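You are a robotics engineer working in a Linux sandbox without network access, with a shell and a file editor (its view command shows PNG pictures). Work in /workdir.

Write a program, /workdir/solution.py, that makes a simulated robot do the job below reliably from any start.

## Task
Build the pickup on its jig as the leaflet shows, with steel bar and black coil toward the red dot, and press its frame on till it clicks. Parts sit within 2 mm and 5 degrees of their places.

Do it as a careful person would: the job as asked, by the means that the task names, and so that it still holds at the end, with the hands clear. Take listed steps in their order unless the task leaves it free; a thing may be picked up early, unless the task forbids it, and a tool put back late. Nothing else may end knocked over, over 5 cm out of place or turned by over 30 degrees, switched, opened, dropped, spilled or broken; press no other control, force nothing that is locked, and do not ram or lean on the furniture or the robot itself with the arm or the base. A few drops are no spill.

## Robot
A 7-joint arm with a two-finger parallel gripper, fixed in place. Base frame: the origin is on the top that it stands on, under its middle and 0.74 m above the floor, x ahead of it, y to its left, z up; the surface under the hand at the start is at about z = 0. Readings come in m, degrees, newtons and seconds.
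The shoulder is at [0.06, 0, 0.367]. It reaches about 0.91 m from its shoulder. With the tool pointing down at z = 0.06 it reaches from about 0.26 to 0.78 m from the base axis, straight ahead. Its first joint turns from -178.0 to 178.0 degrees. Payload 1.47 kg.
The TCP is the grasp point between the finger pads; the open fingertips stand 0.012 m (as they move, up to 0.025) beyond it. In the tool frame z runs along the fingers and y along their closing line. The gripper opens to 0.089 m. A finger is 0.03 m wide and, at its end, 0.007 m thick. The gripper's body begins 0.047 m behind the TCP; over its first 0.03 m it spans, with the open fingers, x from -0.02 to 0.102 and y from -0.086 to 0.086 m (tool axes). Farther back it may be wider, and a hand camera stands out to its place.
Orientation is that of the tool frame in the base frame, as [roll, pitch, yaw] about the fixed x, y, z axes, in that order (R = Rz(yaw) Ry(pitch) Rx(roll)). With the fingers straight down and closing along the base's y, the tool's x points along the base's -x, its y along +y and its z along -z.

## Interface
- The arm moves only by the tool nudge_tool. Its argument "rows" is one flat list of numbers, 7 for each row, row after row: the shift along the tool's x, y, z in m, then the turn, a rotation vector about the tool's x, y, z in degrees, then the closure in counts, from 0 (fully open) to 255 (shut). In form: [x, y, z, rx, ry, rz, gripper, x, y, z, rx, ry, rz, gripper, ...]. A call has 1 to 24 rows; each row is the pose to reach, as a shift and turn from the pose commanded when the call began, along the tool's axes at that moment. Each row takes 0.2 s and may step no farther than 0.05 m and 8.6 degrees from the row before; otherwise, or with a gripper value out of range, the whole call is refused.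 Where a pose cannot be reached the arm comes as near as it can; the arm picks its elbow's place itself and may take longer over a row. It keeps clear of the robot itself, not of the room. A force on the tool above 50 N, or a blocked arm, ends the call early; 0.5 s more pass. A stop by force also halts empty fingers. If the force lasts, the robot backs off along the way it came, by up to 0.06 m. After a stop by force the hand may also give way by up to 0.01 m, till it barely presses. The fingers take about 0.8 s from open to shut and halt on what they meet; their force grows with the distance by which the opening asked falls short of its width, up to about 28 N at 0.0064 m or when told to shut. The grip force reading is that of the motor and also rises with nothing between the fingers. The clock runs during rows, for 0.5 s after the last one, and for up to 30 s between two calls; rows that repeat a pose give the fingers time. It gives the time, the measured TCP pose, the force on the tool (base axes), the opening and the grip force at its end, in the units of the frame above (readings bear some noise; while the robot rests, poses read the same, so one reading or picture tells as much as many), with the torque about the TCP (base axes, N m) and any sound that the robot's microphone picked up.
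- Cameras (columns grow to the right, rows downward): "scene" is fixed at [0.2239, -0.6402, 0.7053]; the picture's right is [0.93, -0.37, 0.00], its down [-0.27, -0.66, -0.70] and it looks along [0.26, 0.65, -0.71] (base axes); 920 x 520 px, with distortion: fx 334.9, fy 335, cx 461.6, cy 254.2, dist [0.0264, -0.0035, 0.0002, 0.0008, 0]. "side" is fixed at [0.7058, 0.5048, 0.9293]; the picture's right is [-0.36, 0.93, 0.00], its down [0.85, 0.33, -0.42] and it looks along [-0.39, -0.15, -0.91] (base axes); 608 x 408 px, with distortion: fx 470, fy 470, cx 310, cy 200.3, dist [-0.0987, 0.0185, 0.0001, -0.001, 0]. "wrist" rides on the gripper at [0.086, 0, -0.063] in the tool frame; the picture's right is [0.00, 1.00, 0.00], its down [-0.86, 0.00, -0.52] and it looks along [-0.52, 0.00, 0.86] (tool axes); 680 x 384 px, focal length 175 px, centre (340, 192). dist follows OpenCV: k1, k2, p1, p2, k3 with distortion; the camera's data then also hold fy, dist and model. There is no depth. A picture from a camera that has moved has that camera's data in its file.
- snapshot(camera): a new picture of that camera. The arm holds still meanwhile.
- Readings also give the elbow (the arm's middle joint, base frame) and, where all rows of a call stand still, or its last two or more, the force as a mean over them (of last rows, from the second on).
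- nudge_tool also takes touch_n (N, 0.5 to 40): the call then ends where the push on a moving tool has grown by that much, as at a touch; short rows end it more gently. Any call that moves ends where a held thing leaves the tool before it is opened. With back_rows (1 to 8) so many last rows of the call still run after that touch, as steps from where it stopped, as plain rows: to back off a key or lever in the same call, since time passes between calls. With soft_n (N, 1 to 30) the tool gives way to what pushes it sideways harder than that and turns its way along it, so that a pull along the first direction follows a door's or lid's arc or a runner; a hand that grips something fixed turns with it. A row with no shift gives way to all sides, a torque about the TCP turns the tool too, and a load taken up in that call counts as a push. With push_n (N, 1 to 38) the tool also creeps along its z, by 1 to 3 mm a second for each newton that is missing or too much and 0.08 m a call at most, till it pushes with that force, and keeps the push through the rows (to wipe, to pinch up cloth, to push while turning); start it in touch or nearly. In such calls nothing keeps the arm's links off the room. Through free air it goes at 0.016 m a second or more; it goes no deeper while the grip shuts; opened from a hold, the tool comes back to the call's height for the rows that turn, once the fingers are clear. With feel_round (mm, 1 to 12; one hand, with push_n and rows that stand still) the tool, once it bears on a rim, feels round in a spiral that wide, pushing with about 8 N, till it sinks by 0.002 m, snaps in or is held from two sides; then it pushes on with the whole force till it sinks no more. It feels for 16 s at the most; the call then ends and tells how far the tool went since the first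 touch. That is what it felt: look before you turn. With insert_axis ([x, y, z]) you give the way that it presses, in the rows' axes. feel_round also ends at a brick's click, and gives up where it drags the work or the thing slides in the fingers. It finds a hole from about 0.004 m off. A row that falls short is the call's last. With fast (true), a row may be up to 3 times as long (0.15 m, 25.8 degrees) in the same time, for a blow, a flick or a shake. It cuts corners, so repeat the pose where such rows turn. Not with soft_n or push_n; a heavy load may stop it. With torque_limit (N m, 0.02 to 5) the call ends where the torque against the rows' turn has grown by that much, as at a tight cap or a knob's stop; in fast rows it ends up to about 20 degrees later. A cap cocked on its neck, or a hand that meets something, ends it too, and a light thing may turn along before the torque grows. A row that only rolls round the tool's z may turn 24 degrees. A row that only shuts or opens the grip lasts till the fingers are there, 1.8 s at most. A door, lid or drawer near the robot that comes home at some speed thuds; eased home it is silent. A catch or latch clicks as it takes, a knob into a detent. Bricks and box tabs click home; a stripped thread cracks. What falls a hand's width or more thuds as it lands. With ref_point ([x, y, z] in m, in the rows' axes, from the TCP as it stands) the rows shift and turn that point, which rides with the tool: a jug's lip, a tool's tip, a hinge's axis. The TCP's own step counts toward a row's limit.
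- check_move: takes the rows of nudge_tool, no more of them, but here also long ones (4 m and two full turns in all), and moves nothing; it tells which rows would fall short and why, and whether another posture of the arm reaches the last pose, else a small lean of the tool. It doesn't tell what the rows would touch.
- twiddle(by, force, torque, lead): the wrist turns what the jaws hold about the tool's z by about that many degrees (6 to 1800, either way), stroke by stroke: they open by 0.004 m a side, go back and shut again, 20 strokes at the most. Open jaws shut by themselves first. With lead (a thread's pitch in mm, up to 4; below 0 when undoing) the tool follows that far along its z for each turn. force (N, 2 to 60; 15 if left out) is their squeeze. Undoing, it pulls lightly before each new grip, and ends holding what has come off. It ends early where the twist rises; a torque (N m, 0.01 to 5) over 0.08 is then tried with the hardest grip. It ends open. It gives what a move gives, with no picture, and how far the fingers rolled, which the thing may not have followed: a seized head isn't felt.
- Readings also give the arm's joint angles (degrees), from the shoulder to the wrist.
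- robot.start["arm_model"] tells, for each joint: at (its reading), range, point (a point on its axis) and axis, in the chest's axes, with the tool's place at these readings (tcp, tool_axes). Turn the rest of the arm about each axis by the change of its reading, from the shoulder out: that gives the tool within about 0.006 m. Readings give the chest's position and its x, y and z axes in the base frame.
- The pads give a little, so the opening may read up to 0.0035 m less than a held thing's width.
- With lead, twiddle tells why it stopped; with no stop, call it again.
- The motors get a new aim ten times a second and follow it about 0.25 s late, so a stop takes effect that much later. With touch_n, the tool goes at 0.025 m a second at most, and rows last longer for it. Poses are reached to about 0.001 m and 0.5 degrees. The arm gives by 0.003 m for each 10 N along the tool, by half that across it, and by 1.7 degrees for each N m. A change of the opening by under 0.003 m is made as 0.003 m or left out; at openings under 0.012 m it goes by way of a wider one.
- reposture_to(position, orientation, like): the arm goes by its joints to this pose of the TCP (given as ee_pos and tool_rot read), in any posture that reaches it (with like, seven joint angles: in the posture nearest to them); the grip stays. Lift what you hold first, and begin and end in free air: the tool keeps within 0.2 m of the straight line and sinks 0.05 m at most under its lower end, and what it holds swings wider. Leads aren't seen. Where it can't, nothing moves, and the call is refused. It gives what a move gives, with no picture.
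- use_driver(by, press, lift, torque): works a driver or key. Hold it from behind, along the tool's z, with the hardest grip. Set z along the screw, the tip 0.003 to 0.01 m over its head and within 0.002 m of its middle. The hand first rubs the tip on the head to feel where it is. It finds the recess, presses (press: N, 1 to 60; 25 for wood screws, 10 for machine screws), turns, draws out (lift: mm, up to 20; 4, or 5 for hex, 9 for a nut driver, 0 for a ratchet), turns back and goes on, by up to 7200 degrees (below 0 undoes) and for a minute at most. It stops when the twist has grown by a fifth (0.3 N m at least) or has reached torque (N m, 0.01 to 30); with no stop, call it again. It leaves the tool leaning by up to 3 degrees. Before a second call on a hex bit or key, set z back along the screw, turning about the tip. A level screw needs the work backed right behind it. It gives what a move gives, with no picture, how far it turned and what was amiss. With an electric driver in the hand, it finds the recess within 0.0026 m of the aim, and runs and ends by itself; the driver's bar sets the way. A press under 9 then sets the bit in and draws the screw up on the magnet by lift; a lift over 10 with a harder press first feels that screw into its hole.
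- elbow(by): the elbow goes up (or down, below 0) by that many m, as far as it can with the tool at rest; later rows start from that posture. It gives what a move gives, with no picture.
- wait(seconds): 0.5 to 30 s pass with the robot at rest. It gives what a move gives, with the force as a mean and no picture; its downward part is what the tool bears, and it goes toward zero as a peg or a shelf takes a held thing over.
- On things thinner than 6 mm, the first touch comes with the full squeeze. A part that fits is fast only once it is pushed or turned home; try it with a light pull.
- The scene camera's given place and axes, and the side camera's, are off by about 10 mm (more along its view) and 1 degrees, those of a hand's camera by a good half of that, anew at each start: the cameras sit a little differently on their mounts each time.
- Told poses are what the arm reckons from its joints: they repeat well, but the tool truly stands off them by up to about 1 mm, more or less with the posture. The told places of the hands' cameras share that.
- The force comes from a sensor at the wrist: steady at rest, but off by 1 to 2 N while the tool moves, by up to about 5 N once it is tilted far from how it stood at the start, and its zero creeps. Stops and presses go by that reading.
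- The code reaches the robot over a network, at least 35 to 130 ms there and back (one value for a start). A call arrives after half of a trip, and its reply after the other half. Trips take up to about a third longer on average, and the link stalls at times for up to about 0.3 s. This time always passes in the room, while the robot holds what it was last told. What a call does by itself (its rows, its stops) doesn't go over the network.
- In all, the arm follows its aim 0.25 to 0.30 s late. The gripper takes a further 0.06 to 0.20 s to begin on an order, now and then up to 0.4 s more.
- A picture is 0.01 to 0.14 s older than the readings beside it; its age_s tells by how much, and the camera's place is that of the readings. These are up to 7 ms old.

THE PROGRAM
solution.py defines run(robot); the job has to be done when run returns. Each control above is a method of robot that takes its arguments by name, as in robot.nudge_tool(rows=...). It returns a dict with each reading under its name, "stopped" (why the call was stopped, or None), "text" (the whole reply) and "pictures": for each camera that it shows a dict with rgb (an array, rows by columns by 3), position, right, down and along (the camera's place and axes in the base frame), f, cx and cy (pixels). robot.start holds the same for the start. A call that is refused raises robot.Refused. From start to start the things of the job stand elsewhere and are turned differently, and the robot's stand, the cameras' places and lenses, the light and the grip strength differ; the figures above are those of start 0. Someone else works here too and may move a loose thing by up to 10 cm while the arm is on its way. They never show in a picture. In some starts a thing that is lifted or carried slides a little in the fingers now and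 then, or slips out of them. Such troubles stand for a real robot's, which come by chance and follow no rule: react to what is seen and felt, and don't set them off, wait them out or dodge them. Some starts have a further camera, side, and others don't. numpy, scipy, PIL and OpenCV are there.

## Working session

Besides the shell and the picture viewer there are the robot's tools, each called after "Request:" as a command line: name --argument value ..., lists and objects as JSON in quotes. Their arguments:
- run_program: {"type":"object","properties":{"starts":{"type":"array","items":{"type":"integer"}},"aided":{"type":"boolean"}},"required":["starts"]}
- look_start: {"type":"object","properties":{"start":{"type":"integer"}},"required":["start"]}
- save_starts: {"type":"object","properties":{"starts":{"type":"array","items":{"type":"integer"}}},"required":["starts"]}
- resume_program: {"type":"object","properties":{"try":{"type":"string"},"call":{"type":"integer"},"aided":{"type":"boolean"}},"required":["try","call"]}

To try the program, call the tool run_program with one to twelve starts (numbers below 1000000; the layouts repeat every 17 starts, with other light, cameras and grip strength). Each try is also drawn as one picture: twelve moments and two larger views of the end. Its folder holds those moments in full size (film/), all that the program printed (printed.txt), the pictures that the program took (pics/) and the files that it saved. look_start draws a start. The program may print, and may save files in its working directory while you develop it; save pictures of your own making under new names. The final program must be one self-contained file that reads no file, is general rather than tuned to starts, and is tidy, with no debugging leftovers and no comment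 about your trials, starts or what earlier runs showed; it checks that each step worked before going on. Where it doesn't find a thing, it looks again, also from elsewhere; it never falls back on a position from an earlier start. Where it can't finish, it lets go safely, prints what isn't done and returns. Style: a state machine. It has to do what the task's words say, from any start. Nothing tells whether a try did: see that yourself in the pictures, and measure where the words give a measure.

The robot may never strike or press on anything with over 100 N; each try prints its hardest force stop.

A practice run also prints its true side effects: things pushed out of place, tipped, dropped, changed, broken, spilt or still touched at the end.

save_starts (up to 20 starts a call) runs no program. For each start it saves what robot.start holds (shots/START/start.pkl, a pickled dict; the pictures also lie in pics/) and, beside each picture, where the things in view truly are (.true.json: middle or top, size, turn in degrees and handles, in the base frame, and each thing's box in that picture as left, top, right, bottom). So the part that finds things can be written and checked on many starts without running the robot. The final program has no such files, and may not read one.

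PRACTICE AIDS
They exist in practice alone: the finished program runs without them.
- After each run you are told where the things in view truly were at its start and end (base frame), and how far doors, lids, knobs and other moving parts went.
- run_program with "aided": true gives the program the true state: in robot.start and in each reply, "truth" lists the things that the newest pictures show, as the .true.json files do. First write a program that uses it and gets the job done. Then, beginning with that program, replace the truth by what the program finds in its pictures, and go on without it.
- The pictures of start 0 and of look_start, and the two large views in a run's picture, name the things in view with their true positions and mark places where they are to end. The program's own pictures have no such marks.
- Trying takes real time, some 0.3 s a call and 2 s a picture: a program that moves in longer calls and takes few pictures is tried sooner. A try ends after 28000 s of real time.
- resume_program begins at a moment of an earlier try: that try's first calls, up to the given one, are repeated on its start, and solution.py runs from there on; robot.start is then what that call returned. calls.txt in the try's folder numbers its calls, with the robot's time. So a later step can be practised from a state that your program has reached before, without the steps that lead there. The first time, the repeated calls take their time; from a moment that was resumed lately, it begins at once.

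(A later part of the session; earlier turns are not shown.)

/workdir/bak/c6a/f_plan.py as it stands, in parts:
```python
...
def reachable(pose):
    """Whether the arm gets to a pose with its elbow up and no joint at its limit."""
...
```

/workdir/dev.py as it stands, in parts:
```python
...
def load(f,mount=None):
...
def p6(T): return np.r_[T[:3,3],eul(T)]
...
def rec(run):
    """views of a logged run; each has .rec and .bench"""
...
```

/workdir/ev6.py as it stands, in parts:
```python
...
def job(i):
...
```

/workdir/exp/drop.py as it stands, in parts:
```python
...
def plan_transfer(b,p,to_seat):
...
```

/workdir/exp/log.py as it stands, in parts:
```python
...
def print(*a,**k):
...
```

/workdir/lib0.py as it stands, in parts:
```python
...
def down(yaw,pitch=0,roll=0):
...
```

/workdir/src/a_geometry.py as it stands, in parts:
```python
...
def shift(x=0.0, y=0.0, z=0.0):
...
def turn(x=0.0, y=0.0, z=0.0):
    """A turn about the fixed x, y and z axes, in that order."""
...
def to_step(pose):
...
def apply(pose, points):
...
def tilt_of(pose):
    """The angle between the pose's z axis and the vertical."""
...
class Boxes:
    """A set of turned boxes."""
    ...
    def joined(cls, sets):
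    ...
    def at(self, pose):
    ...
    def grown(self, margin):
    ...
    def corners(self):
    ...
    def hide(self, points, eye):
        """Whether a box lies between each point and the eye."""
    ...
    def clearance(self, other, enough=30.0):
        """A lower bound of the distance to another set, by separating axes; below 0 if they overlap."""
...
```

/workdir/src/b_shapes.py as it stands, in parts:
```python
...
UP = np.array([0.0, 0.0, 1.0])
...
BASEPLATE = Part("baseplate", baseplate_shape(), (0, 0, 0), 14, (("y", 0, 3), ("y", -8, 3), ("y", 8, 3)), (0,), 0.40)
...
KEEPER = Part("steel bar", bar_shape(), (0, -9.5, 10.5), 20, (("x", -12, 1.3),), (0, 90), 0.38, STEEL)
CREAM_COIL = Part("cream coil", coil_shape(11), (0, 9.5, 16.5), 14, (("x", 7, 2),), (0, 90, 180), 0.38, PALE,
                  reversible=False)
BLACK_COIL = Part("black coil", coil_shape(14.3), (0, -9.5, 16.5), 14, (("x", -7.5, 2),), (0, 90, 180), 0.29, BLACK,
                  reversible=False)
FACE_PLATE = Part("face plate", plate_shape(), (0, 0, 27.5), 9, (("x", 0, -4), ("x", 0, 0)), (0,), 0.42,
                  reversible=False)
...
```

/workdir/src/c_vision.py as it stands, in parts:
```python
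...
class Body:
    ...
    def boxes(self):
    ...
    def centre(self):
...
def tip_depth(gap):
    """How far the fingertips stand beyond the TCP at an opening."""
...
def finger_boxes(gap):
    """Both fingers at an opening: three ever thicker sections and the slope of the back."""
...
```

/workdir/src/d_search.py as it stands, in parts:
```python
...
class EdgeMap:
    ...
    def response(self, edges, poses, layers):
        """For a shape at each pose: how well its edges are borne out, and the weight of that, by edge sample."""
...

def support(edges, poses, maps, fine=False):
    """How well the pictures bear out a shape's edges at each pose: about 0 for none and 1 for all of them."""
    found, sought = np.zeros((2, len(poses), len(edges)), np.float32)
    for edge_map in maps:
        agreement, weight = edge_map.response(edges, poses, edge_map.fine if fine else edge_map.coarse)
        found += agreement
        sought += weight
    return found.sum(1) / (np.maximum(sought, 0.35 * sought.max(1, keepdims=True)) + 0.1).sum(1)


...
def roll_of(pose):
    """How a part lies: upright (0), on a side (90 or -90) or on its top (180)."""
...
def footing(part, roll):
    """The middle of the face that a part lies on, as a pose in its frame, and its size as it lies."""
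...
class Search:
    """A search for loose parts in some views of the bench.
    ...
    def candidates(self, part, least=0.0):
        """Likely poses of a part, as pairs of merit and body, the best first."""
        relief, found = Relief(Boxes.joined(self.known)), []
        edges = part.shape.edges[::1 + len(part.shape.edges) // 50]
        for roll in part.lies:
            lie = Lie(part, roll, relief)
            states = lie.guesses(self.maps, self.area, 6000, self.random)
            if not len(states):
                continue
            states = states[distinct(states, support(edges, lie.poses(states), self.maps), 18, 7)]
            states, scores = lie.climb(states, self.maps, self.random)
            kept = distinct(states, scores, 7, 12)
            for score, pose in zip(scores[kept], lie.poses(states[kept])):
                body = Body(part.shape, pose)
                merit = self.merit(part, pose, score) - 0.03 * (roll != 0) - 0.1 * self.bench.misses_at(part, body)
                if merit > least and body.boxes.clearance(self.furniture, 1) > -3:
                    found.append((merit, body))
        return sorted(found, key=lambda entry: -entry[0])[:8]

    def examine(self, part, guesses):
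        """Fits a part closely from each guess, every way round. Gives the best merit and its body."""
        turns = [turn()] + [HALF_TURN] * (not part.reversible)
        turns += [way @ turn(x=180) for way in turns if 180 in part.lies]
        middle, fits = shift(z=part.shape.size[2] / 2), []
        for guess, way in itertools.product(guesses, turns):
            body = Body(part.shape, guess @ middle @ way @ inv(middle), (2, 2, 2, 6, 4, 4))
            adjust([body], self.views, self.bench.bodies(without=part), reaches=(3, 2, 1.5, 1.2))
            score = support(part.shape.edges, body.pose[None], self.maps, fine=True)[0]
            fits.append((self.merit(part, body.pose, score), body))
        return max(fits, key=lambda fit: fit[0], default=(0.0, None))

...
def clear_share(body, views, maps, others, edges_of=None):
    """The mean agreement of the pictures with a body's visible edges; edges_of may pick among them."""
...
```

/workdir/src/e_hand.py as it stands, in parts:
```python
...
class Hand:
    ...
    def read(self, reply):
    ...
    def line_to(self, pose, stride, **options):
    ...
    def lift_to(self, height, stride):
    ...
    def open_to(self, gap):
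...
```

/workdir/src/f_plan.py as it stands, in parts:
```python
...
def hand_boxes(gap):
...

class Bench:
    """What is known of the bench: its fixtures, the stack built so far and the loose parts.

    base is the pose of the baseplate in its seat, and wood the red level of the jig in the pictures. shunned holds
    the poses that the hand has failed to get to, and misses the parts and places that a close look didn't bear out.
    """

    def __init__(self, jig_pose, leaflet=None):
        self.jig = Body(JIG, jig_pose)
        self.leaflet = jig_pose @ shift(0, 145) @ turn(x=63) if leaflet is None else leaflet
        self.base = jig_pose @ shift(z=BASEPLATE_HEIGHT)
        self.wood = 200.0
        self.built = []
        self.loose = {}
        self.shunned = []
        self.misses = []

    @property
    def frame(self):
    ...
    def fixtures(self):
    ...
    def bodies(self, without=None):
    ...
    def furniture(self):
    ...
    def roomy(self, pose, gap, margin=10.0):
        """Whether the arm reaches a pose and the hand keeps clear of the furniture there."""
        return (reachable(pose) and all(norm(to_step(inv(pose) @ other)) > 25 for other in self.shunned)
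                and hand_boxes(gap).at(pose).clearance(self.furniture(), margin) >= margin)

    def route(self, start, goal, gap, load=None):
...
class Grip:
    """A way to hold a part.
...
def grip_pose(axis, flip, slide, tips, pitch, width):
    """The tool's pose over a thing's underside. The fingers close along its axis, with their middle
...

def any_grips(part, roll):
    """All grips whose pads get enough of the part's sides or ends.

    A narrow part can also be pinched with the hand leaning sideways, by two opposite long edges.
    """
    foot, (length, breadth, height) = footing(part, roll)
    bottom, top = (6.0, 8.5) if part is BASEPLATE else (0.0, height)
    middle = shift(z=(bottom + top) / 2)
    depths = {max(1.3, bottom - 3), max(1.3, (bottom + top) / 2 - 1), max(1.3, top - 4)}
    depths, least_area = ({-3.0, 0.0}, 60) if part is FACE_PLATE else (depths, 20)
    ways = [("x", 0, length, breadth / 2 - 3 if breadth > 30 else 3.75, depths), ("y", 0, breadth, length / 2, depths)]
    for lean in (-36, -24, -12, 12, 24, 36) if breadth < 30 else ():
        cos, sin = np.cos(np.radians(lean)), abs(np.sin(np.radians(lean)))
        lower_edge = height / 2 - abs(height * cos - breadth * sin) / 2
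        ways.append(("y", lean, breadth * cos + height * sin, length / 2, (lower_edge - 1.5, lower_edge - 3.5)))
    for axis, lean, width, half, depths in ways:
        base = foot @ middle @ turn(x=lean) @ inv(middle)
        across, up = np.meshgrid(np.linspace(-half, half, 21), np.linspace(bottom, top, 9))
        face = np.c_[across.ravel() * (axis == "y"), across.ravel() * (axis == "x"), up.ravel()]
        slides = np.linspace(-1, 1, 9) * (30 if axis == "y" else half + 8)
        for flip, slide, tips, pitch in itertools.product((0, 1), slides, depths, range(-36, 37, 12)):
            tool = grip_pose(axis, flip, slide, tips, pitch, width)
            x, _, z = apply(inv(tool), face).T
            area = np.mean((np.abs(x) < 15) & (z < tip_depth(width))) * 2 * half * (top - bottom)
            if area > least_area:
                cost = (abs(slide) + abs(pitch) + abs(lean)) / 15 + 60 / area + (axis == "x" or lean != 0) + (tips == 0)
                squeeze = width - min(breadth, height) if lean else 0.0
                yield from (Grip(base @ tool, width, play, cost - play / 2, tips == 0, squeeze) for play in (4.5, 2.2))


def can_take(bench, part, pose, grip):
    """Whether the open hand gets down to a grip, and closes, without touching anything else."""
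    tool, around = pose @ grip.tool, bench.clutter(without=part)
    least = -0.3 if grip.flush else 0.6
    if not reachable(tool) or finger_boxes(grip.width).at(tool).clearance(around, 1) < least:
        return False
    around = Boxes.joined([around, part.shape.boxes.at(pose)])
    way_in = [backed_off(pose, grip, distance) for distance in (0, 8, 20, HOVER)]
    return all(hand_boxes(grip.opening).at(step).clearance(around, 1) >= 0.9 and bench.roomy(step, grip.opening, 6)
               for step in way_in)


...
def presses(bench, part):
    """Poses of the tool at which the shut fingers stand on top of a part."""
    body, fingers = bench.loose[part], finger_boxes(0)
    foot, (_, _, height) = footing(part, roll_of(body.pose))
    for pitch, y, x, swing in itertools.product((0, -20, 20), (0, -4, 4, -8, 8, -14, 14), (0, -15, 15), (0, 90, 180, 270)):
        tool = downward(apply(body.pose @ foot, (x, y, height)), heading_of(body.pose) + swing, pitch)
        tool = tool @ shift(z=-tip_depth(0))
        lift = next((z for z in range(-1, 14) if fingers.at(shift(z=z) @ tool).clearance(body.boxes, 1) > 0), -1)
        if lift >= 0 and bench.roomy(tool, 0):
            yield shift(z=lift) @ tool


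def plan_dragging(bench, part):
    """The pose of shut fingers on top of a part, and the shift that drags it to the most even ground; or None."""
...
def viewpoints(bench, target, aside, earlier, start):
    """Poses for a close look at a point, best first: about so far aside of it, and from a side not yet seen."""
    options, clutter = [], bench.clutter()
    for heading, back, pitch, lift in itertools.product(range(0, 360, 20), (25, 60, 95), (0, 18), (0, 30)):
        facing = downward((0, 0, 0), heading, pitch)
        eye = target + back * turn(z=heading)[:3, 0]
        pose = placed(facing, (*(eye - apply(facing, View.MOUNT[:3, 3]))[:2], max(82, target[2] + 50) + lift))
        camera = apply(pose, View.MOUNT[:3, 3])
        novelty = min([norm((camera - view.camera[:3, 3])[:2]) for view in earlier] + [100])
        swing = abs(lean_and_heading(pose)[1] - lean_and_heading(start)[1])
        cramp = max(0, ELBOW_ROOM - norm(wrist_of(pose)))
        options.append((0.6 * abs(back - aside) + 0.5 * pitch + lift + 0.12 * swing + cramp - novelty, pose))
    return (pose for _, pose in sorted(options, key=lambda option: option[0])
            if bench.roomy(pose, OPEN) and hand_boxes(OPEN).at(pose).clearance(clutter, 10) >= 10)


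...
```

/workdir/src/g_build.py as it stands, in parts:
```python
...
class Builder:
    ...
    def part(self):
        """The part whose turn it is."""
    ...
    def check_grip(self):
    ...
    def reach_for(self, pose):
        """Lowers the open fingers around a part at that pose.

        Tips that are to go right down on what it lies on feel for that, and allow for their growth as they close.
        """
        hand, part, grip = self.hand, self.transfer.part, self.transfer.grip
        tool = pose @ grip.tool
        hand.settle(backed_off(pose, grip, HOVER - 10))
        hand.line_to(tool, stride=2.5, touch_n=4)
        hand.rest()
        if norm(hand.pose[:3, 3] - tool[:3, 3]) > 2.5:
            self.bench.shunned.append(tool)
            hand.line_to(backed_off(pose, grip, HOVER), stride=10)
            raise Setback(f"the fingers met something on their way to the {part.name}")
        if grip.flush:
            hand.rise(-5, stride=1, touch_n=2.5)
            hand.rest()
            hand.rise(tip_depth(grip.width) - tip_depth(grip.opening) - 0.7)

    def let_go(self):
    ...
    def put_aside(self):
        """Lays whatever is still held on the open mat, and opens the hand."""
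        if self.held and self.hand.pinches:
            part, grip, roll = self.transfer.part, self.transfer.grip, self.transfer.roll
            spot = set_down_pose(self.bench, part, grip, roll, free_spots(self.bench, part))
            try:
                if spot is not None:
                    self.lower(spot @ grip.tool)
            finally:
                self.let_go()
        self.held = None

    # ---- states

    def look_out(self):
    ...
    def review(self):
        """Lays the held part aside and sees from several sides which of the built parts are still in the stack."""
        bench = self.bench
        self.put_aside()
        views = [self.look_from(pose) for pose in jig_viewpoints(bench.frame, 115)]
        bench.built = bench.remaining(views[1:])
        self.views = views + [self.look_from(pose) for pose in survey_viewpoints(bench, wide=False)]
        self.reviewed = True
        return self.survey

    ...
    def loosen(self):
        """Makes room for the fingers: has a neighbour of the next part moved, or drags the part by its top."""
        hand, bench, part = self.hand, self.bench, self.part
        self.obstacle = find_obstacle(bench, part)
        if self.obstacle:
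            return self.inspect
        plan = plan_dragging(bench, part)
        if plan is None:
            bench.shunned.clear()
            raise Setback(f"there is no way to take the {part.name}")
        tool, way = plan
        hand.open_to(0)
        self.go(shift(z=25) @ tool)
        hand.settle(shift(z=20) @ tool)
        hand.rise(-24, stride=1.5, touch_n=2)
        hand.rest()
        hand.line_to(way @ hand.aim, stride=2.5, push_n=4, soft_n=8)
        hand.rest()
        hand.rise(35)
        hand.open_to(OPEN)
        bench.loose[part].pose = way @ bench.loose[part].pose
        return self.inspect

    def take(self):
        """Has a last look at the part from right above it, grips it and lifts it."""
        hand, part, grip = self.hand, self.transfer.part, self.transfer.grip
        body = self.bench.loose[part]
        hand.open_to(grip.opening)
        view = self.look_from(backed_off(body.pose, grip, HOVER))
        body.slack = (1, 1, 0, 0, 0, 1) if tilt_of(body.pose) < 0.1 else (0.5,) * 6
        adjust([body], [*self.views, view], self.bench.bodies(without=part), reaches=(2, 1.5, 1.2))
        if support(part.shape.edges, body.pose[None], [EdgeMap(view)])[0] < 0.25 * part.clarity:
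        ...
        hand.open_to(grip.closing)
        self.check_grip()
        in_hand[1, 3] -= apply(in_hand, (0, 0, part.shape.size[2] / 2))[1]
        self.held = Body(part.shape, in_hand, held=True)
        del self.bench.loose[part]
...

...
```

View /workdir/v/a.png

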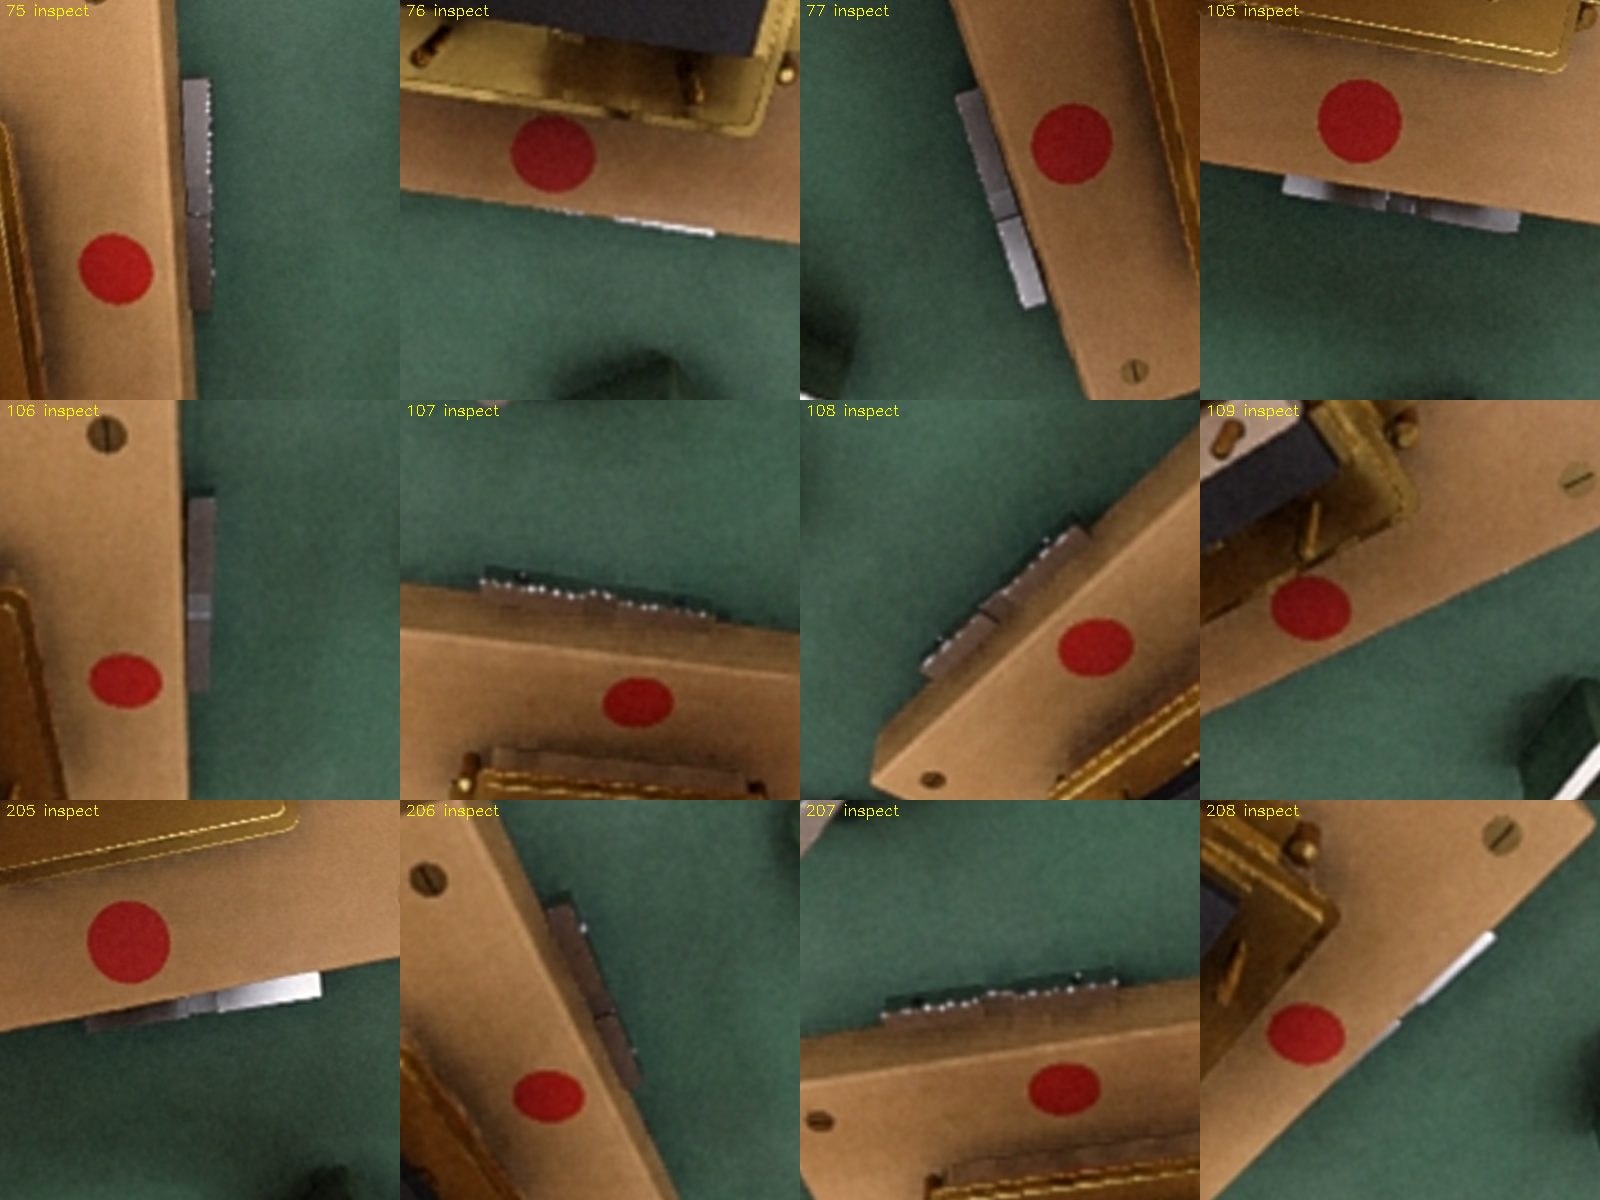

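```bash
cd /workdir && cat ev9.py ev7.py | cut -c1-240
```

```text
"""close-up scores: true parts against phantoms on the stack and parts taken for their neighbours"""
from dev import *
from multiprocessing import Pool
import re,time,warnings,collections; warnings.simplefilter('ignore'); cv2.setNumThreads(1)
def score(b,W,part,c,guess=()):
    s=Search(b,W,lambda q:norm(q[:,:2]-c[:2],axis=1)<60)
    m,body=s.examine(part,[*guess,*(x.pose for _,x in s.candidates(part,-0.35)[:3])])
    if body is None: return -1,-1,None
    cs=clear_share(body,W,s.maps,b.bodies())
    return round(float(m),2),round(float(s.merit(part,body.pose,0.7*cs)),2),p6(inv(b.frame)@body.pose).round().astype(int).tolist()
def job(d):
    V=rec(d); out=[]; n=0; seen=set()
    while n<len(V)-2:
        st=V[n].rec['state']; k=n
        while k<len(V) and V[k].rec['state']==st: k+=1
        b=V[n].bench
        if st=='check' and len(b.built)<7 and k-n==2 and len(b.built) not in seen:
            seen.add(len(b.built)); b.built.append(STEPS[len(b.built)]); part=STEPS[len(b.built)]
            out.append(('neg',part.name,*score(b,V[n:k],part,b.frame[:3,3]),d[14:],n))
        if st=='inspect' and k-n>=3 and k<len(V) and V[k].rec['state']=='take':
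            part=STEPS[len(b.built)] if len(b.built)<8 else None
            if part in b.loose:
                g=b.loose.pop(part)
                if norm(g.centre[:2]-b.frame[:2,3])<115 or part is KEEPER: out.append(('pos',part.name,*score(b,V[n:k],part,g.centre,[g.pose]),d[14:],n))
        n=k
    return out
if __name__=='__main__':
    D=collections.defaultdict(list)
    with Pool(2) as P:
        for o in P.map(job,logged(34,36),1):
            for r in o: D[r[:2]].append(r[2:])
    pickle.dump(D,open('ev9.pkl','wb'))
    for k in sorted(D):
        sg=-1 if k[0]=='neg' else 1
        print(k,len(D[k]),'plain',sorted((x[0] for x in D[k]),key=lambda x:sg*x)[:5],'clear',sorted((x[1] for x in D[k]),key=lambda x:sg*x)[:5])
"""planner coverage on random fallen poses"""
from dev import *
from multiprocessing import Pool
import warnings,time,collections; warnings.simplefilter("ignore")
if not os.path.exists('benches.pkl'):
    out={}
    for d in logged(26,36):
        k=int(d.split('start')[1])%17
        if k in out: continue
        for r in pickle.load(open(d+'/rec.pkl','rb')):
            if r['state']=='inspect' and r['bench'] and len(r['bench']['loose'])==8: out[k]=r['bench']; break
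    pickle.dump(out,open('benches.pkl','wb'))
BN=pickle.load(open('benches.pkl','rb'))
def case(seed):
    r=np.random.default_rng(seed); q=BN[list(BN)[r.integers(len(BN))]]; k=r.integers(8); p=STEPS[k]
    b=Bench(q['frame'],q['leaflet']); b.built=list(STEPS[:k]); b.loose={STEPS[i]:Body(STEPS[i].shape,P) for i,P in q['loose'].items() if i>k}
    lie=Lie(p,p.lies[r.integers(len(p.lies))] if r.random()<.5 else 0,Relief(Boxes.joined(x.boxes for x in b.bodies())))
    while True:
        c=apply(b.frame,(*(r.normal(size=2)*(70,55)),0))
        st=lie.tipped(np.array([[c[0],c[1],0,0,0,r.uniform(-180,180)]]))
        for _ in range(6):
            tr=st+np.r_[np.zeros((1,6)),r.normal(size=(60,6))*(0,0,0,3,2,0)]; P=lie.poses(tr)
            z=[apply(x,(0,0,p.shape.size[2]/2))[2] for x in P]; st=tr[[np.argmin(z)]]
        if np.abs(st[0,3:5]).max()<36: break
    b.loose[p]=Body(p.shape,lie.poses(st)[0]); return b,p
def job(seed):
    b,p=case(seed); t0=time.time(); tr=plan_transfer(b,p,True); txt=''; P0=b.loose[p].pose
    for _ in range(5):
        if tr: break
        o=find_obstacle(b,p)
        if o: txt+=' move '+o.name; del b.loose[o]
        else:
            d=plan_dragging(b,p)
            if not d: txt+=' STUCK'; break
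            P=d[1]@b.loose[p].pose; txt+=f' drag{(inv(b.frame)@d[1]@b.frame)[:2,3].round()}'
            lie=Lie(p,roll_of(P),Relief(Boxes.joined(x.boxes for x in b.bodies(without=p)))); b.loose[p].pose=lie.poses(lie.tipped(np.array([[*P[:2,3],0,0,0,heading_of(P)]])))[0]
        tr=plan_transfer(b,p,True)
    return seed,p.name,not txt,txt,tr is not None,p6(inv(b.frame)@P0).round().astype(int).tolist(),round(time.time()-t0,1)
if __name__=='__main__':
    print(len(BN))
    with Pool(2) as P: R=P.map(job,eval(sys.argv[1]),1)
    for r in sorted(R,key=lambda r:r[1]):
        if not r[2]: print(r)
    print(np.mean([r[2] for r in R]),np.mean([r[4] for r in R]),max(r[-1] for r in R)); pickle.dump(R,open('ev7.pkl','wb'))
```

```bash
cd /workdir && export OMP_NUM_THREADS=1 && cat > t17.py <<'E'
from dev import *
V=rec('040_start14')
for idx in ([75,76,77],[90,91,92],[105,106,107,108,109],[205,206,207,208,209]):
    views=[V[i] for i in idx]; b=views[0].bench; guess=b.loose.pop(KEEPER)
    s=Search(b,views,lambda p:norm(p[:,:2]-guess.centre[:2],axis=1)<60)
    m,body=s.examine(KEEPER,[guess.pose,*(x.pose for _,x in s.candidates(KEEPER)[:3]),b.frame@shift(12.4,-50.5,3.75)@turn(x=90,z=-1.5)])
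    sc=support(KEEPER.shape.edges,body.pose[None],s.maps,fine=True)[0]
    print(idx,round(m,2),p6(inv(b.frame)@body.pose),'score/cl',sc/KEEPER.clarity,'tone',sc/KEEPER.clarity-0.45-m,'clear',clear_share(body,views,s.maps,b.bodies())/KEEPER.clarity,
      [round(clear_share(body,[v],[e],b.bodies())/KEEPER.clarity,2) for v,e in zip(views,s.maps)])
E
python3 t17.py
```

```text
[75, 76, 77] 0.07 [ 12.7  -50.7    3.83  92.49   0.43  -1.65] score/cl 0.5226754 tone 0.00621342658996582 clear 1.2052698 [np.float32(0.99), np.float32(0.83), np.float32(1.23)]
[90, 91, 92] 0.08 [ 12.38 -50.23   4.76 104.18   1.6   -1.02] score/cl 0.53605694 tone 0.0028289437294006375 clear 1.0365864 [np.float32(1.06), np.float32(0.85), np.float32(1.07)]
[105, 106, 107, 108, 109] 0.08 [ 12.32 -56.99   3.53  86.71  -0.13 178.68] score/cl 0.5311258 tone 0.006034255027770996 clear 0.827777 [np.float32(1.19), np.float32(1.29), np.float32(0.6), np.float32(0.5), np.float32(0.0)]
[205, 206, 207, 208, 209] 0.14 [ 12.27 -57.18   3.39  87.45   0.09 178.27] score/cl 0.58732116 tone 0.0002002716064453125 clear 0.9865169 [np.float32(1.25), np.float32(0.75), np.float32(0.61), np.float32(1.56), np.float32(1.41)]
```

```bash
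cd /workdir && python3 - <<'E'
import pickle
D=pickle.load(open('ev9.pkl','rb'))
for k in sorted(D):
    sg=-1 if k[0]=='neg' else 1
    print(k,len(D[k]),'plain',sorted((x[0] for x in D[k]),key=lambda x:sg*x)[:5],'clear',sorted((x[1] for x in D[k]),key=lambda x:sg*x)[:5])
E
```

```text
('neg', 'black coil') 32 plain [-0.07, -0.07, -0.1, -0.1, -0.1] clear [0.14, 0.11, 0.06, 0.03, 0.02]
('neg', 'cream coil') 34 plain [-0.05, -0.08, -0.08, -0.09, -0.1] clear [-0.04, -0.07, -0.07, -0.07, -0.08]
('neg', 'face plate') 31 plain [-0.04, -0.09, -0.1, -0.1, -0.13] clear [-0.04, -0.06, -0.07, -0.09, -0.1]
('neg', 'frame') 31 plain [-0.11, -0.11, -0.15, -0.17, -0.18] clear [-0.1, -0.1, -0.1, -0.11, -0.13]
('neg', 'magnet') 35 plain [0.08, 0.0, -0.01, -0.04, -0.07] clear [0.26, 0.19, 0.05, -0.03, -0.07]
('neg', 'spacer') 35 plain [0.05, -0.05, -0.07, -0.08, -0.1] clear [0.02, 0.01, -0.04, -0.04, -0.05]
('neg', 'steel bar') 31 plain [0.12, 0.09, 0.04, 0.01, -0.03] clear [0.11, 0.11, 0.02, 0.01, -0.01]
('pos', 'baseplate') 1 plain [0.2] clear [-0.02]
('pos', 'black coil') 6 plain [0.3, 0.62, 0.65, 0.7, 0.72] clear [0.52, 0.6, 0.73, 0.79, 0.83]
('pos', 'cream coil') 10 plain [0.65, 0.67, 0.68, 0.76, 0.77] clear [0.56, 0.58, 0.59, 0.6, 0.63]
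('pos', 'face plate') 3 plain [0.58, 0.58, 0.78] clear [0.46, 0.47, 0.69]
('pos', 'frame') 3 plain [0.46, 0.73, 0.75] clear [0.28, 0.36, 0.49]
('pos', 'magnet') 22 plain [0.36, 0.42, 0.47, 0.49, 0.5] clear [0.16, 0.17, 0.21, 0.21, 0.21]
('pos', 'spacer') 3 plain [0.74, 0.75, 0.83] clear [0.5, 0.54, 0.57]
('pos', 'steel bar') 53 plain [0.26, 0.27, 0.33, 0.37, 0.39] clear [0.15, 0.17, 0.2, 0.22, 0.26]
```

```bash
cd /workdir && export OMP_NUM_THREADS=1 && python3 - <<'E'
import re
def sub(f,a,b):
    s=open(f).read(); assert s.count(a)==1,(f,a,s.count(a)); open(f,'w').write(s.replace(a,b))
sub('src/d_search.py','''def support(edges, poses, maps, fine=False):
    """How well the pictures bear out a shape's edges at each pose: about 0 for none and 1 for all of them."""
    found, sought = np.zeros((2, len(poses), len(edges)), np.float32)
    for edge_map in maps:
        agreement, weight = edge_map.response(edges, poses, edge_map.fine if fine else edge_map.coarse)
        found += agreement
        sought += weight
    return found.sum(1) / (np.maximum(sought, 0.35 * sought.max(1, keepdims=True)) + 0.1).sum(1)
''','''def support(edges, poses, maps, fine=False, screens=None):
    """How well the pictures bear out a shape's edges at each pose: about 0 for none and 1 for all of them.

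    An edge that no view shows, or that lies behind the screens, counts against the pose only a little.
    """
    found, sought = np.zeros((2, len(poses), len(edges)), np.float32)
    for edge_map in maps:
        agreement, weight = edge_map.response(edges, poses, edge_map.fine if fine else edge_map.coarse)
        if screens is not None:
            seen = ~np.array([screens.hide(apply(pose, edges[:, 0]), edge_map.eye) for pose in poses])
            agreement, weight = agreement * seen, weight * seen
        found += agreement
        sought += weight
    return found.sum(1) / (np.maximum(sought, 0.35 * sought.max(1, keepdims=True)) + 0.1).sum(1)
''')
sub('src/d_search.py','''            score = support(part.shape.edges, body.pose[None], self.maps, fine=True)[0]
''','''            score, = support(part.shape.edges, body.pose[None], self.maps, True, Boxes.joined(self.known).grown(-1))
''')
sub('src/d_search.py','''                if merit > least and body.boxes.clearance(self.furniture, 1) > -3:
''','''                if merit > least and self.area(body.centre[None]) and body.boxes.clearance(self.furniture, 1) > -3:
''')
E
python3 t17.py; cp ev9.pkl ev9_old.pkl; timeout 560 python3 ev9.py
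```

```text
[75, 76, 77] 0.15 [ 12.7  -50.7    3.83  92.49   0.43  -1.65] score/cl 0.5226754 tone -0.07391667366027832 clear 1.2052698 [np.float32(0.99), np.float32(0.83), np.float32(1.23)]
[90, 91, 92] 0.1 [ 12.38 -50.23   4.76 104.18   1.6   -1.02] score/cl 0.53605694 tone -0.010645222663879392 clear 1.0365864 [np.float32(1.06), np.float32(0.85), np.float32(1.07)]
[105, 106, 107, 108, 109] 0.17 [ 12.4  -56.95   3.43  86.35  -0.19 178.7 ] score/cl 0.5286292 tone -0.08643686771392822 clear 0.8293294 [np.float32(1.16), np.float32(1.28), np.float32(0.62), np.float32(0.5), np.float32(0.0)]
[205, 206, 207, 208, 209] 0.18 [ 12.27 -57.18   3.39  87.45   0.09 178.27] score/cl 0.58732116 tone -0.03960663080215454 clear 0.9865169 [np.float32(1.25), np.float32(0.75), np.float32(0.61), np.float32(1.56), np.float32(1.41)]
('neg', 'black coil') 32 plain [-0.09, -0.1, -0.11, -0.12, -0.12] clear [0.13, 0.09, 0.07, 0.06, 0.03]
('neg', 'cream coil') 34 plain [-0.05, -0.08, -0.08, -0.09, -0.1] clear [-0.04, -0.07, -0.07, -0.07, -0.1]
('neg', 'face plate') 31 plain [-0.13, -0.13, -0.14, -0.14, -0.15] clear [0.32, -0.04, -0.06, -0.13, -0.13]
('neg', 'frame') 31 plain [-0.16, -0.17, -0.18, -0.19, -0.2] clear [-0.1, -0.11, -0.14, -0.15, -0.16]
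('neg', 'magnet') 35 plain [0.18, 0.05, 0.0, 0.0, -0.01] clear [0.26, 0.19, 0.08, 0.05, 0.02]
('neg', 'spacer') 35 plain [0.05, -0.05, -0.07, -0.08, -0.09] clear [0.02, 0.01, -0.03, -0.04, -0.04]
('neg', 'steel bar') 31 plain [0.12, 0.09, 0.04, 0.01, -0.03] clear [0.11, 0.11, 0.02, 0.01, -0.01]
('pos', 'baseplate') 1 plain [0.2] clear [-0.02]
('pos', 'black coil') 6 plain [0.3, 0.62, 0.65, 0.7, 0.72] clear [0.52, 0.6, 0.73, 0.79, 0.83]
('pos', 'cream coil') 10 plain [0.65, 0.67, 0.68, 0.76, 0.77] clear [0.56, 0.58, 0.59, 0.6, 0.63]
('pos', 'face plate') 3 plain [0.58, 0.6, 0.78] clear [0.46, 0.47, 0.69]
('pos', 'frame') 3 plain [0.46, 0.73, 0.75] clear [0.28, 0.36, 0.49]
('pos', 'magnet') 22 plain [0.36, 0.42, 0.47, 0.49, 0.5] clear [0.14, 0.17, 0.21, 0.21, 0.21]
('pos', 'spacer') 3 plain [0.74, 0.75, 0.83] clear [0.5, 0.54, 0.57]
('pos', 'steel bar') 53 plain [0.26, 0.27, 0.33, 0.37, 0.39] clear [0.15, 0.17, 0.2, 0.24, 0.26]
```

```bash
cd /workdir && export OMP_NUM_THREADS=1 && cat > ed.py <<'E'
def sub(f,a,b):
    f='/workdir/src/'+f if not f.startswith(('exp','/')) else f
    s=open(f).read(); assert s.count(a)==1,(f,a,s.count(a)); open(f,'w').write(s.replace(a,b))
E
python3 - <<'E'
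from ed import sub
s=open('src/f_plan.py').read()
old=s[s.index('def any_grips(part, roll):'):s.index('def can_take(')]
new='''def any_grips(part, roll):
    """All grips whose pads get enough of the part's sides or ends.

    A coil on its side has round ends, which hold only from the middle down. A narrow part can also be pinched
    with the hand leaning sideways, by two opposite long edges.
    """
    foot, (length, breadth, height) = footing(part, roll)
    sides = (6.0, 8.5) if part is BASEPLATE else (0.0, height)
    ends = (height / 2 - 4.5, height / 2) if part in (CREAM_COIL, BLACK_COIL) and roll % 180 else sides
    ways = [("x", 0, length, breadth / 2 - 3 if breadth > 30 else 3.75, ends)]
    for lean in range(-36, 37, 12) if breadth < 30 else (0,):
        ways.append(("y", lean, np.abs(turn(x=lean)[1, :3]) @ (length, breadth, height), length / 2, sides))
    for axis, lean, width, half, (bottom, top) in ways:
        middle = shift(z=(bottom + top) / 2)
        across, up = np.meshgrid(np.linspace(-half, half, 21), np.linspace(bottom, top, 9))
        face = np.c_[across.ravel() * (axis == "y"), across.ravel() * (axis == "x"), up.ravel()]
        slides = np.linspace(-30, 30, 9) if axis == "y" else np.linspace(-1, 1, 11) * (half + 10.5)
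        depths = {max(1.3, bottom - 3), max(1.3, (bottom + top) / 2 - 1), max(1.3, top - 4)}
        depths, least_area = ({-3.0, 0.0}, 60) if part is FACE_PLATE else (depths, 20)
        squeeze = max(breadth - part.shape.size[2], 0) if axis == "y" and roll % 180 else 0.0
        if lean:
            lower_edge = height / 2 - abs(turn(x=abs(lean))[2, :3] @ (0, -breadth, height)) / 2
            depths, squeeze = (lower_edge - 1.5, lower_edge - 3.5), width - min(breadth, height)
        for flip, slide, tips, pitch in itertools.product((0, 1), slides, depths, range(-36, 37, 12)):
            tool = grip_pose(axis, flip, slide, tips, pitch, width)
            x, _, z = apply(inv(tool), face).T
            area = np.mean((np.abs(x) < 15) & (z < tip_depth(width))) * 2 * half * (top - bottom)
            if area > least_area:
                cost = (abs(slide) + abs(pitch) + abs(lean)) / 15 + 60 / area + (axis == "x" or lean != 0) + (tips == 0)
                tool = foot @ middle @ turn(x=lean) @ inv(middle) @ tool
                yield from (Grip(tool, width, play, cost - play / 2, tips == 0, squeeze) for play in (4.5, 2.2))


'''
sub('f_plan.py',old,new)
sub('f_plan.py','''    base is the pose of the baseplate in its seat, and wood the red level of the jig in the pictures. shunned holds
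    the poses that the hand has failed to get to, and misses the parts and places that a close look didn't bear out.
''','''    base is the pose of the baseplate in its seat, and wood the red level of the jig in the pictures. shunned holds
    the poses that the hand has failed to get to, fumbles those of the grips tried since the last that held, and
    misses the parts and places that a close look didn't bear out.
''')
sub('f_plan.py','''        self.shunned = []
''','''        self.shunned = []
        self.fumbles = []
''')
sub('f_plan.py','''        return (reachable(pose) and all(norm(to_step(inv(pose) @ other)) > 25 for other in self.shunned)
                and hand_boxes(gap).at(pose).clearance(self.furniture(), margin) >= margin)
''','''        return (reachable(pose) and not is_among(pose, self.shunned)
                and hand_boxes(gap).at(pose).clearance(self.furniture(), margin) >= margin)
''')
sub('f_plan.py','''class Bench:
''','''def is_among(pose, others):
    """Whether a pose of the tool is much like one of some others."""
    return any(norm(to_step(inv(pose) @ other)) < 25 for other in others)


class Bench:
''')
sub('f_plan.py','''    if not reachable(tool) or finger_boxes(grip.width).at(tool).clearance(around, 1) < least:
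        return False
''','''    if not reachable(tool) or is_among(tool, bench.fumbles):
        return False
    if finger_boxes(grip.width).at(tool).clearance(around, 1) < least:
        return False
''')
sub('f_plan.py','''    for pitch, y, x, swing in itertools.product((0, -20, 20), (0, -4, 4, -8, 8, -14, 14), (0, -15, 15), (0, 90, 180, 270)):
''','''    asides = [y for y in (0, -4, 4, -8, 8, -14, 14) if abs(y) < breadth / 2 + 4]
    for pitch, y, x, swing in itertools.product((0, -20, 20), asides, (0, -15, 15), range(0, 360, 90)):
''')
sub('f_plan.py','''    foot, (_, _, height) = footing(part, roll_of(body.pose))
    asides''','''    foot, (_, breadth, height) = footing(part, roll_of(body.pose))
    asides''')
sub('f_plan.py','''    """Poses for a close look at a point, best first: about so far aside of it, and from a side not yet seen."""
    options, clutter = [], bench.clutter()
''','''    """Poses for a close look at a point, best first: in clear sight, about so far aside, and from a new side."""
    options, clutter = [], bench.clutter()
    screens = Boxes.joined(body.boxes for body in bench.fixtures()).grown(-1)
''')
sub('f_plan.py','''        options.append((0.6 * abs(back - aside) + 0.5 * pitch + lift + 0.12 * swing + cramp - novelty, pose))
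''','''        hidden = 80 * screens.hide(target[None] + 3 * UP, camera)[0]
        options.append((0.6 * abs(back - aside) + 0.5 * pitch + lift + 0.12 * swing + cramp + hidden - novelty, pose))
''')
sub('g_build.py','''            self.bench.shunned.append(tool)
            hand.line_to(backed_off''','''            hand.line_to(backed_off''')
sub('g_build.py','''        body = self.bench.loose[part]
        hand.open_to(grip.opening)
''','''        body = self.bench.loose[part]
        self.bench.fumbles.append(body.pose @ grip.tool)
        hand.open_to(grip.opening)
''')
sub('g_build.py','''        self.check_grip()
        return self.approach if''','''        self.check_grip()
        self.bench.fumbles.clear()
        return self.approach if''')
sub('g_build.py','''            bench.shunned.clear()
''','''            bench.shunned, bench.fumbles = [], []
''')
sub('g_build.py','''            finally:
                self.let_go()
        self.held = None
''','''            finally:
                self.let_go()
        self.held = None
        if self.hand.pinches:
            self.hand.open_to(self.hand.gap + 8)
''')
sub('g_build.py','''        self.put_aside()
        if self.hand.pinches:
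            self.hand.open_to(self.hand.gap + 8)
        self.hand.lift_to(130''','''        self.put_aside()
        self.hand.lift_to(130''')
E
timeout 570 python3 ev7.py "range(240)" | cut -c1-200
```

```text
17
(9, 'face plate', False, ' drag[ -4. -45.] drag[ 12. -43.] drag[ 26. -37.] drag[ 37. -26.]', True, [-116, 36, 8, 10, -9, 123], 1.2)
(108, 'face plate', False, ' drag[-35. -29.]', True, [141, -65, 15, 28, 0, -94], 0.5)
(120, 'face plate', False, ' drag[ 22. -39.]', True, [-42, -51, 20, -8, 1, -172], 0.4)
(144, 'face plate', False, ' drag[-23. -39.] drag[ 22. -39.] drag[ 42. -15.]', True, [-75, -28, 19, -14, -13, 47], 0.9)
(159, 'face plate', False, ' drag[ -8. -44.] drag[  8. -44.]', True, [119, 15, 6, 18, -1, -78], 0.8)
(217, 'face plate', False, ' move frame drag[ -8. -44.]', True, [-94, 7, 15, 12, -9, -57], 0.7)
(18, 'steel bar', False, ' drag[ 42. -15.]', True, [47, -61, 0, 0, 0, 169], 1.3)
0.9708333333333333 1.0 1.5
```

```bash
cd /workdir && export OMP_NUM_THREADS=1 && cat > t18.py <<'E'
from dev import *
def show(b,p):
    for k in range(4):
        t=plan_transfer(b,p,True)
        if not t: print('  None',plan_dragging(b,p) is not None); break
        P=b.loose[p].pose; tool=P@t.grip.tool
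        foot,_=footing(p,roll_of(P)); low=finger_boxes(t.grip.width).at(inv(foot)@t.grip.tool).corners()[...,2].min()
        print('  ',round(t.grip.width,1),t.grip.play,p6(t.grip.tool),'low',round(low,1),'tilt',round(180-tilt_of(tool)),'roll',round(t.roll),'sq',round(t.grip.squeeze,1))
        b.fumbles.append(tool)
for run,i,p in (('040_start13',123,BLACK_COIL),('040_start13',141,BLACK_COIL),('040_start13',267,BLACK_COIL),('040_start12',158,CREAM_COIL)):
    b=rec(run)[i].bench; print(run,i); show(b,p)
    for roll in (90,-90):
        b.fumbles=[]; b.loose[p].pose=b.frame@shift(25,-200)@inv(footing(p,roll)[0]); 
        if i in(123,158): print(' open mat',roll); show(b,p)
b=rec('040_start14')[208].bench; b.loose[KEEPER].pose=b.frame@shift(12.5,-51,3.6)@turn(x=90,z=-1.6); show(b,KEEPER)
b.fumbles=[];b.loose[KEEPER].pose=b.frame@shift(12.5,-50.2,3.75)@turn(x=90,z=0); show(b,KEEPER)
E
python3 t18.py
```

```text
040_start13 123
   64.6 4.5 [  0.    12.67  15.95  90.   -90.     0.  ] low 1.7 tilt 0 roll 37 sq 0.0
   64.6 4.5 [   0.     17.03    8.35 -180.    -66.    -90.  ] low 1.7 tilt 24 roll 37 sq 0.0
   14.8 4.5 [ 0.   17.48  7.4  90.    0.    0.  ] low 1.3 tilt 0 roll 90 sq 3.8
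   14.8 4.5 [  -0.     17.48    7.4   -90.      0.   -180.  ] low 1.3 tilt 0 roll 90 sq 3.8
 open mat 90
   64.6 4.5 [  0.    12.67  15.95  90.   -90.     0.  ] low 1.7 tilt 0 roll 37 sq 0.0
   64.6 4.5 [ -0.    17.03  11.2  180.    66.    90.  ] low 1.7 tilt 24 roll 37 sq 0.0
   64.6 4.5 [  -0.     17.64   10.72 -180.    -54.    -90.  ] low 1.7 tilt 36 roll 37 sq 0.0
   14.8 4.5 [ 0.   17.48  7.4  90.    0.    0.  ] low 1.3 tilt 0 roll 90 sq 3.8
 open mat -90
   64.6 4.5 [ -0.   -12.67  15.95 -90.   -90.     0.  ] low 1.7 tilt 0 roll -37 sq 0.0
   64.6 4.5 [  0.   -17.03  11.2  180.    66.   -90.  ] low 1.7 tilt 24 roll -37 sq 0.0
   64.6 4.5 [   0.    -17.64   10.72 -180.    -54.     90.  ] low 1.7 tilt 36 roll -37 sq 0.0
   14.8 4.5 [  0.   -17.48   7.4  -90.     0.     0.  ] low 1.3 tilt 0 roll -90 sq 3.8
040_start13 141
   14.8 4.5 [  0.   -30.58   7.4  -90.     0.     0.  ] low 14.4 tilt 4 roll -90 sq 3.8
   14.8 4.5 [ -0.   -30.58   7.4   90.     0.   180.  ] low 14.4 tilt 4 roll -90 sq 3.8
   14.8 4.5 [ 30.   -30.58   7.4  -90.     0.     0.  ] low 14.4 tilt 4 roll -90 sq 3.8
   14.8 4.5 [ 30.   -30.58   7.4   90.     0.   180.  ] low 14.4 tilt 4 roll -90 sq 3.8
040_start13 267
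   14.8 4.5 [ 0.   30.58  7.4  90.    0.    0.  ] low 14.4 tilt 0 roll 90 sq 3.8
   14.8 4.5 [  -0.     30.58    7.4   -90.      0.   -180.  ] low 14.4 tilt 0 roll 90 sq 3.8
   14.8 4.5 [-30.    30.58   7.4   90.     0.     0.  ] low 14.4 tilt 0 roll 90 sq 3.8
   14.8 4.5 [30.   30.58  7.4  90.    0.    0.  ] low 14.4 tilt 0 roll 90 sq 3.8
040_start12 158
   11.5 4.5 [-30.    17.41   5.75  90.     0.     0.  ] low 1.3 tilt 0 roll 90 sq 0.5
   11.5 4.5 [ -30.     17.41    5.75  -90.      0.   -180.  ] low 1.3 tilt 0 roll 90 sq 0.5
   11.5 4.5 [-34.09  28.22   5.75  90.    -0.    24.  ] low 8.2 tilt 24 roll 90 sq 0.5
   11.5 4.5 [ -34.09   28.22    5.75  -90.      0.   -156.  ] low 8.2 tilt 24 roll 90 sq 0.5
 open mat 90
   64.6 4.5 [  0.    12.67  14.3   90.   -90.     0.  ] low 1.7 tilt 0 roll 38 sq 0.0
   64.6 4.5 [ -0.    17.64   9.07 180.    54.    90.  ] low 1.7 tilt 36 roll 38 sq 0.0
   64.6 4.5 [  -0.     17.64    9.07 -180.    -54.    -90.  ] low 1.7 tilt 36 roll 38 sq 0.0
   11.5 4.5 [ 0.   17.41  5.75 90.    0.    0.  ] low 1.3 tilt 0 roll 90 sq 0.5
 open mat -90
   64.6 4.5 [ -0.   -12.67  14.3  -90.   -90.     0.  ] low 1.7 tilt 0 roll -38 sq 0.0
   64.6 4.5 [   0.    -17.64    9.07 -180.    -54.     90.  ] low 1.7 tilt 36 roll -38 sq 0.0
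   64.6 4.5 [  0.   -17.64   9.07 180.    54.   -90.  ] low 1.7 tilt 36 roll -38 sq 0.0
   11.5 4.5 [  0.   -17.41   5.75 -90.     0.     0.  ] low 1.3 tilt 0 roll -90 sq 0.5
   58.0 4.5 [  0.    19.15  17.25  90.   -90.     0.  ] low 1.3 tilt 0 roll 37 sq 0.0
   58.0 4.5 [-0.   19.15 17.25 90.   90.    0.  ] low 1.3 tilt 0 roll 90 sq 0.0
  None False
   58.0 4.5 [  0.    19.15  17.25  90.   -90.     0.  ] low 1.3 tilt 0 roll 37 sq 0.0
   58.0 4.5 [-0.   19.15 17.25 90.   90.    0.  ] low 1.3 tilt 0 roll 90 sq 0.0
  None False/workdir/t18.py:8: UserWarning: Gimbal lock detected. Setting third angle to zero since it is not possible to uniquely determine all angles.
  print('  ',round(t.grip.width,1),t.grip.play,p6(t.grip.tool),'low',round(low,1),'tilt',round(180-tilt_of(tool)),'roll',round(t.roll),'sq',round(t.grip.squeeze,1))
```

```bash
cd /workdir && export OMP_NUM_THREADS=1 && python3 - <<'E'
from ed import sub
sub('f_plan.py','''    foot, (_, breadth, height) = footing(part, roll_of(body.pose))
    asides = [y for y in (0, -4, 4, -8, 8, -14, 14) if abs(y) < breadth / 2 + 4]
    for pitch, y, x, swing in itertools.product((0, -20, 20), asides, (0, -15, 15), range(0, 360, 90)):
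''','''    foot, (_, _, height) = footing(part, roll_of(body.pose))
    for pitch, y, x, swing in itertools.product((0, -20, 20), (0, -4, 4, -14, 14), (0, -15, 15), range(0, 360, 90)):
''')
E
python3 -W ignore t18.py | tail -6; timeout 500 python3 ev6.py 2>&1 | tail -22 | cut -c1-220
```

```text
   58.0 4.5 [  0.    19.15  17.25  90.   -90.     0.  ] low 1.3 tilt 0 roll 37 sq 0.0
   58.0 4.5 [-0.   19.15 17.25 90.   90.    0.  ] low 1.3 tilt 0 roll 90 sq 0.0
  None True
   58.0 4.5 [  0.    19.15  17.25  90.   -90.     0.  ] low 1.3 tilt 0 roll 37 sq 0.0
   58.0 4.5 [-0.   19.15 17.25 90.   90.    0.  ] low 1.3 tilt 0 roll 90 sq 0.0
  None True
0 1s cre:m(y4,0)s bla:m(y4,38)s
1 1s bas:m(y4,12)s mag:m(x4,12)s spa:m(y4,0)s bla:m(y4,0)s fra:m(x4,12)s
2 1s ste:m(y4,0)s bla:m(y4,0)s fra:m(y4,0)s
3 1s cre:m(y4,0)s bla:m(y4,0)s
4 1s ste:r(x4,0)s cre:m(y4,38)s
5 1s bas:m(y4,12)s mag:m(y4,0)s ste:r(x2,0)s
6 1s bas:m(y4,0)s mag:m(y4,0)s spa:m(y4,0)s cre:m(y4,0)s bla:m(y4,0)s
7 1s mag:m(x4,0)s spa:m(y4,0)s cre:m(y4,0)s bla:m(y4,0)s
8 1s spa:m(y4,0)s cre:m(y4,0)s bla:m(y4,0)s
9 1s bas:m(x4,12)s cre:m(y4,0)s
10 1s bas:m(x4,0)s mag:m(y4,27)s spa:m(y4,0)s ste:m(y4,0)s cre:m(y4,0)s
11 1s cre:m(y4,0)s bla:m(y4,0)s
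12 1s ste:m(y4,12)s cre:m(y4,0)s bla:m(y4,0)s fra:m(y4,12)s
13 1s ste:m(y4,0)s bla:r(x4,0)s fra:m(y4,0)s
14 1s spa:m(y4,38)s cre:m(y4,0)s bla:r(x4,0)s
15 2s mag:m(y4,0)r(x4,0)s cre:m(y4,12)s bla:m(y4,0)s fra:m(y4,0)s
16 0s bas:m(x4,0)s cre:m(y4,0)s
```

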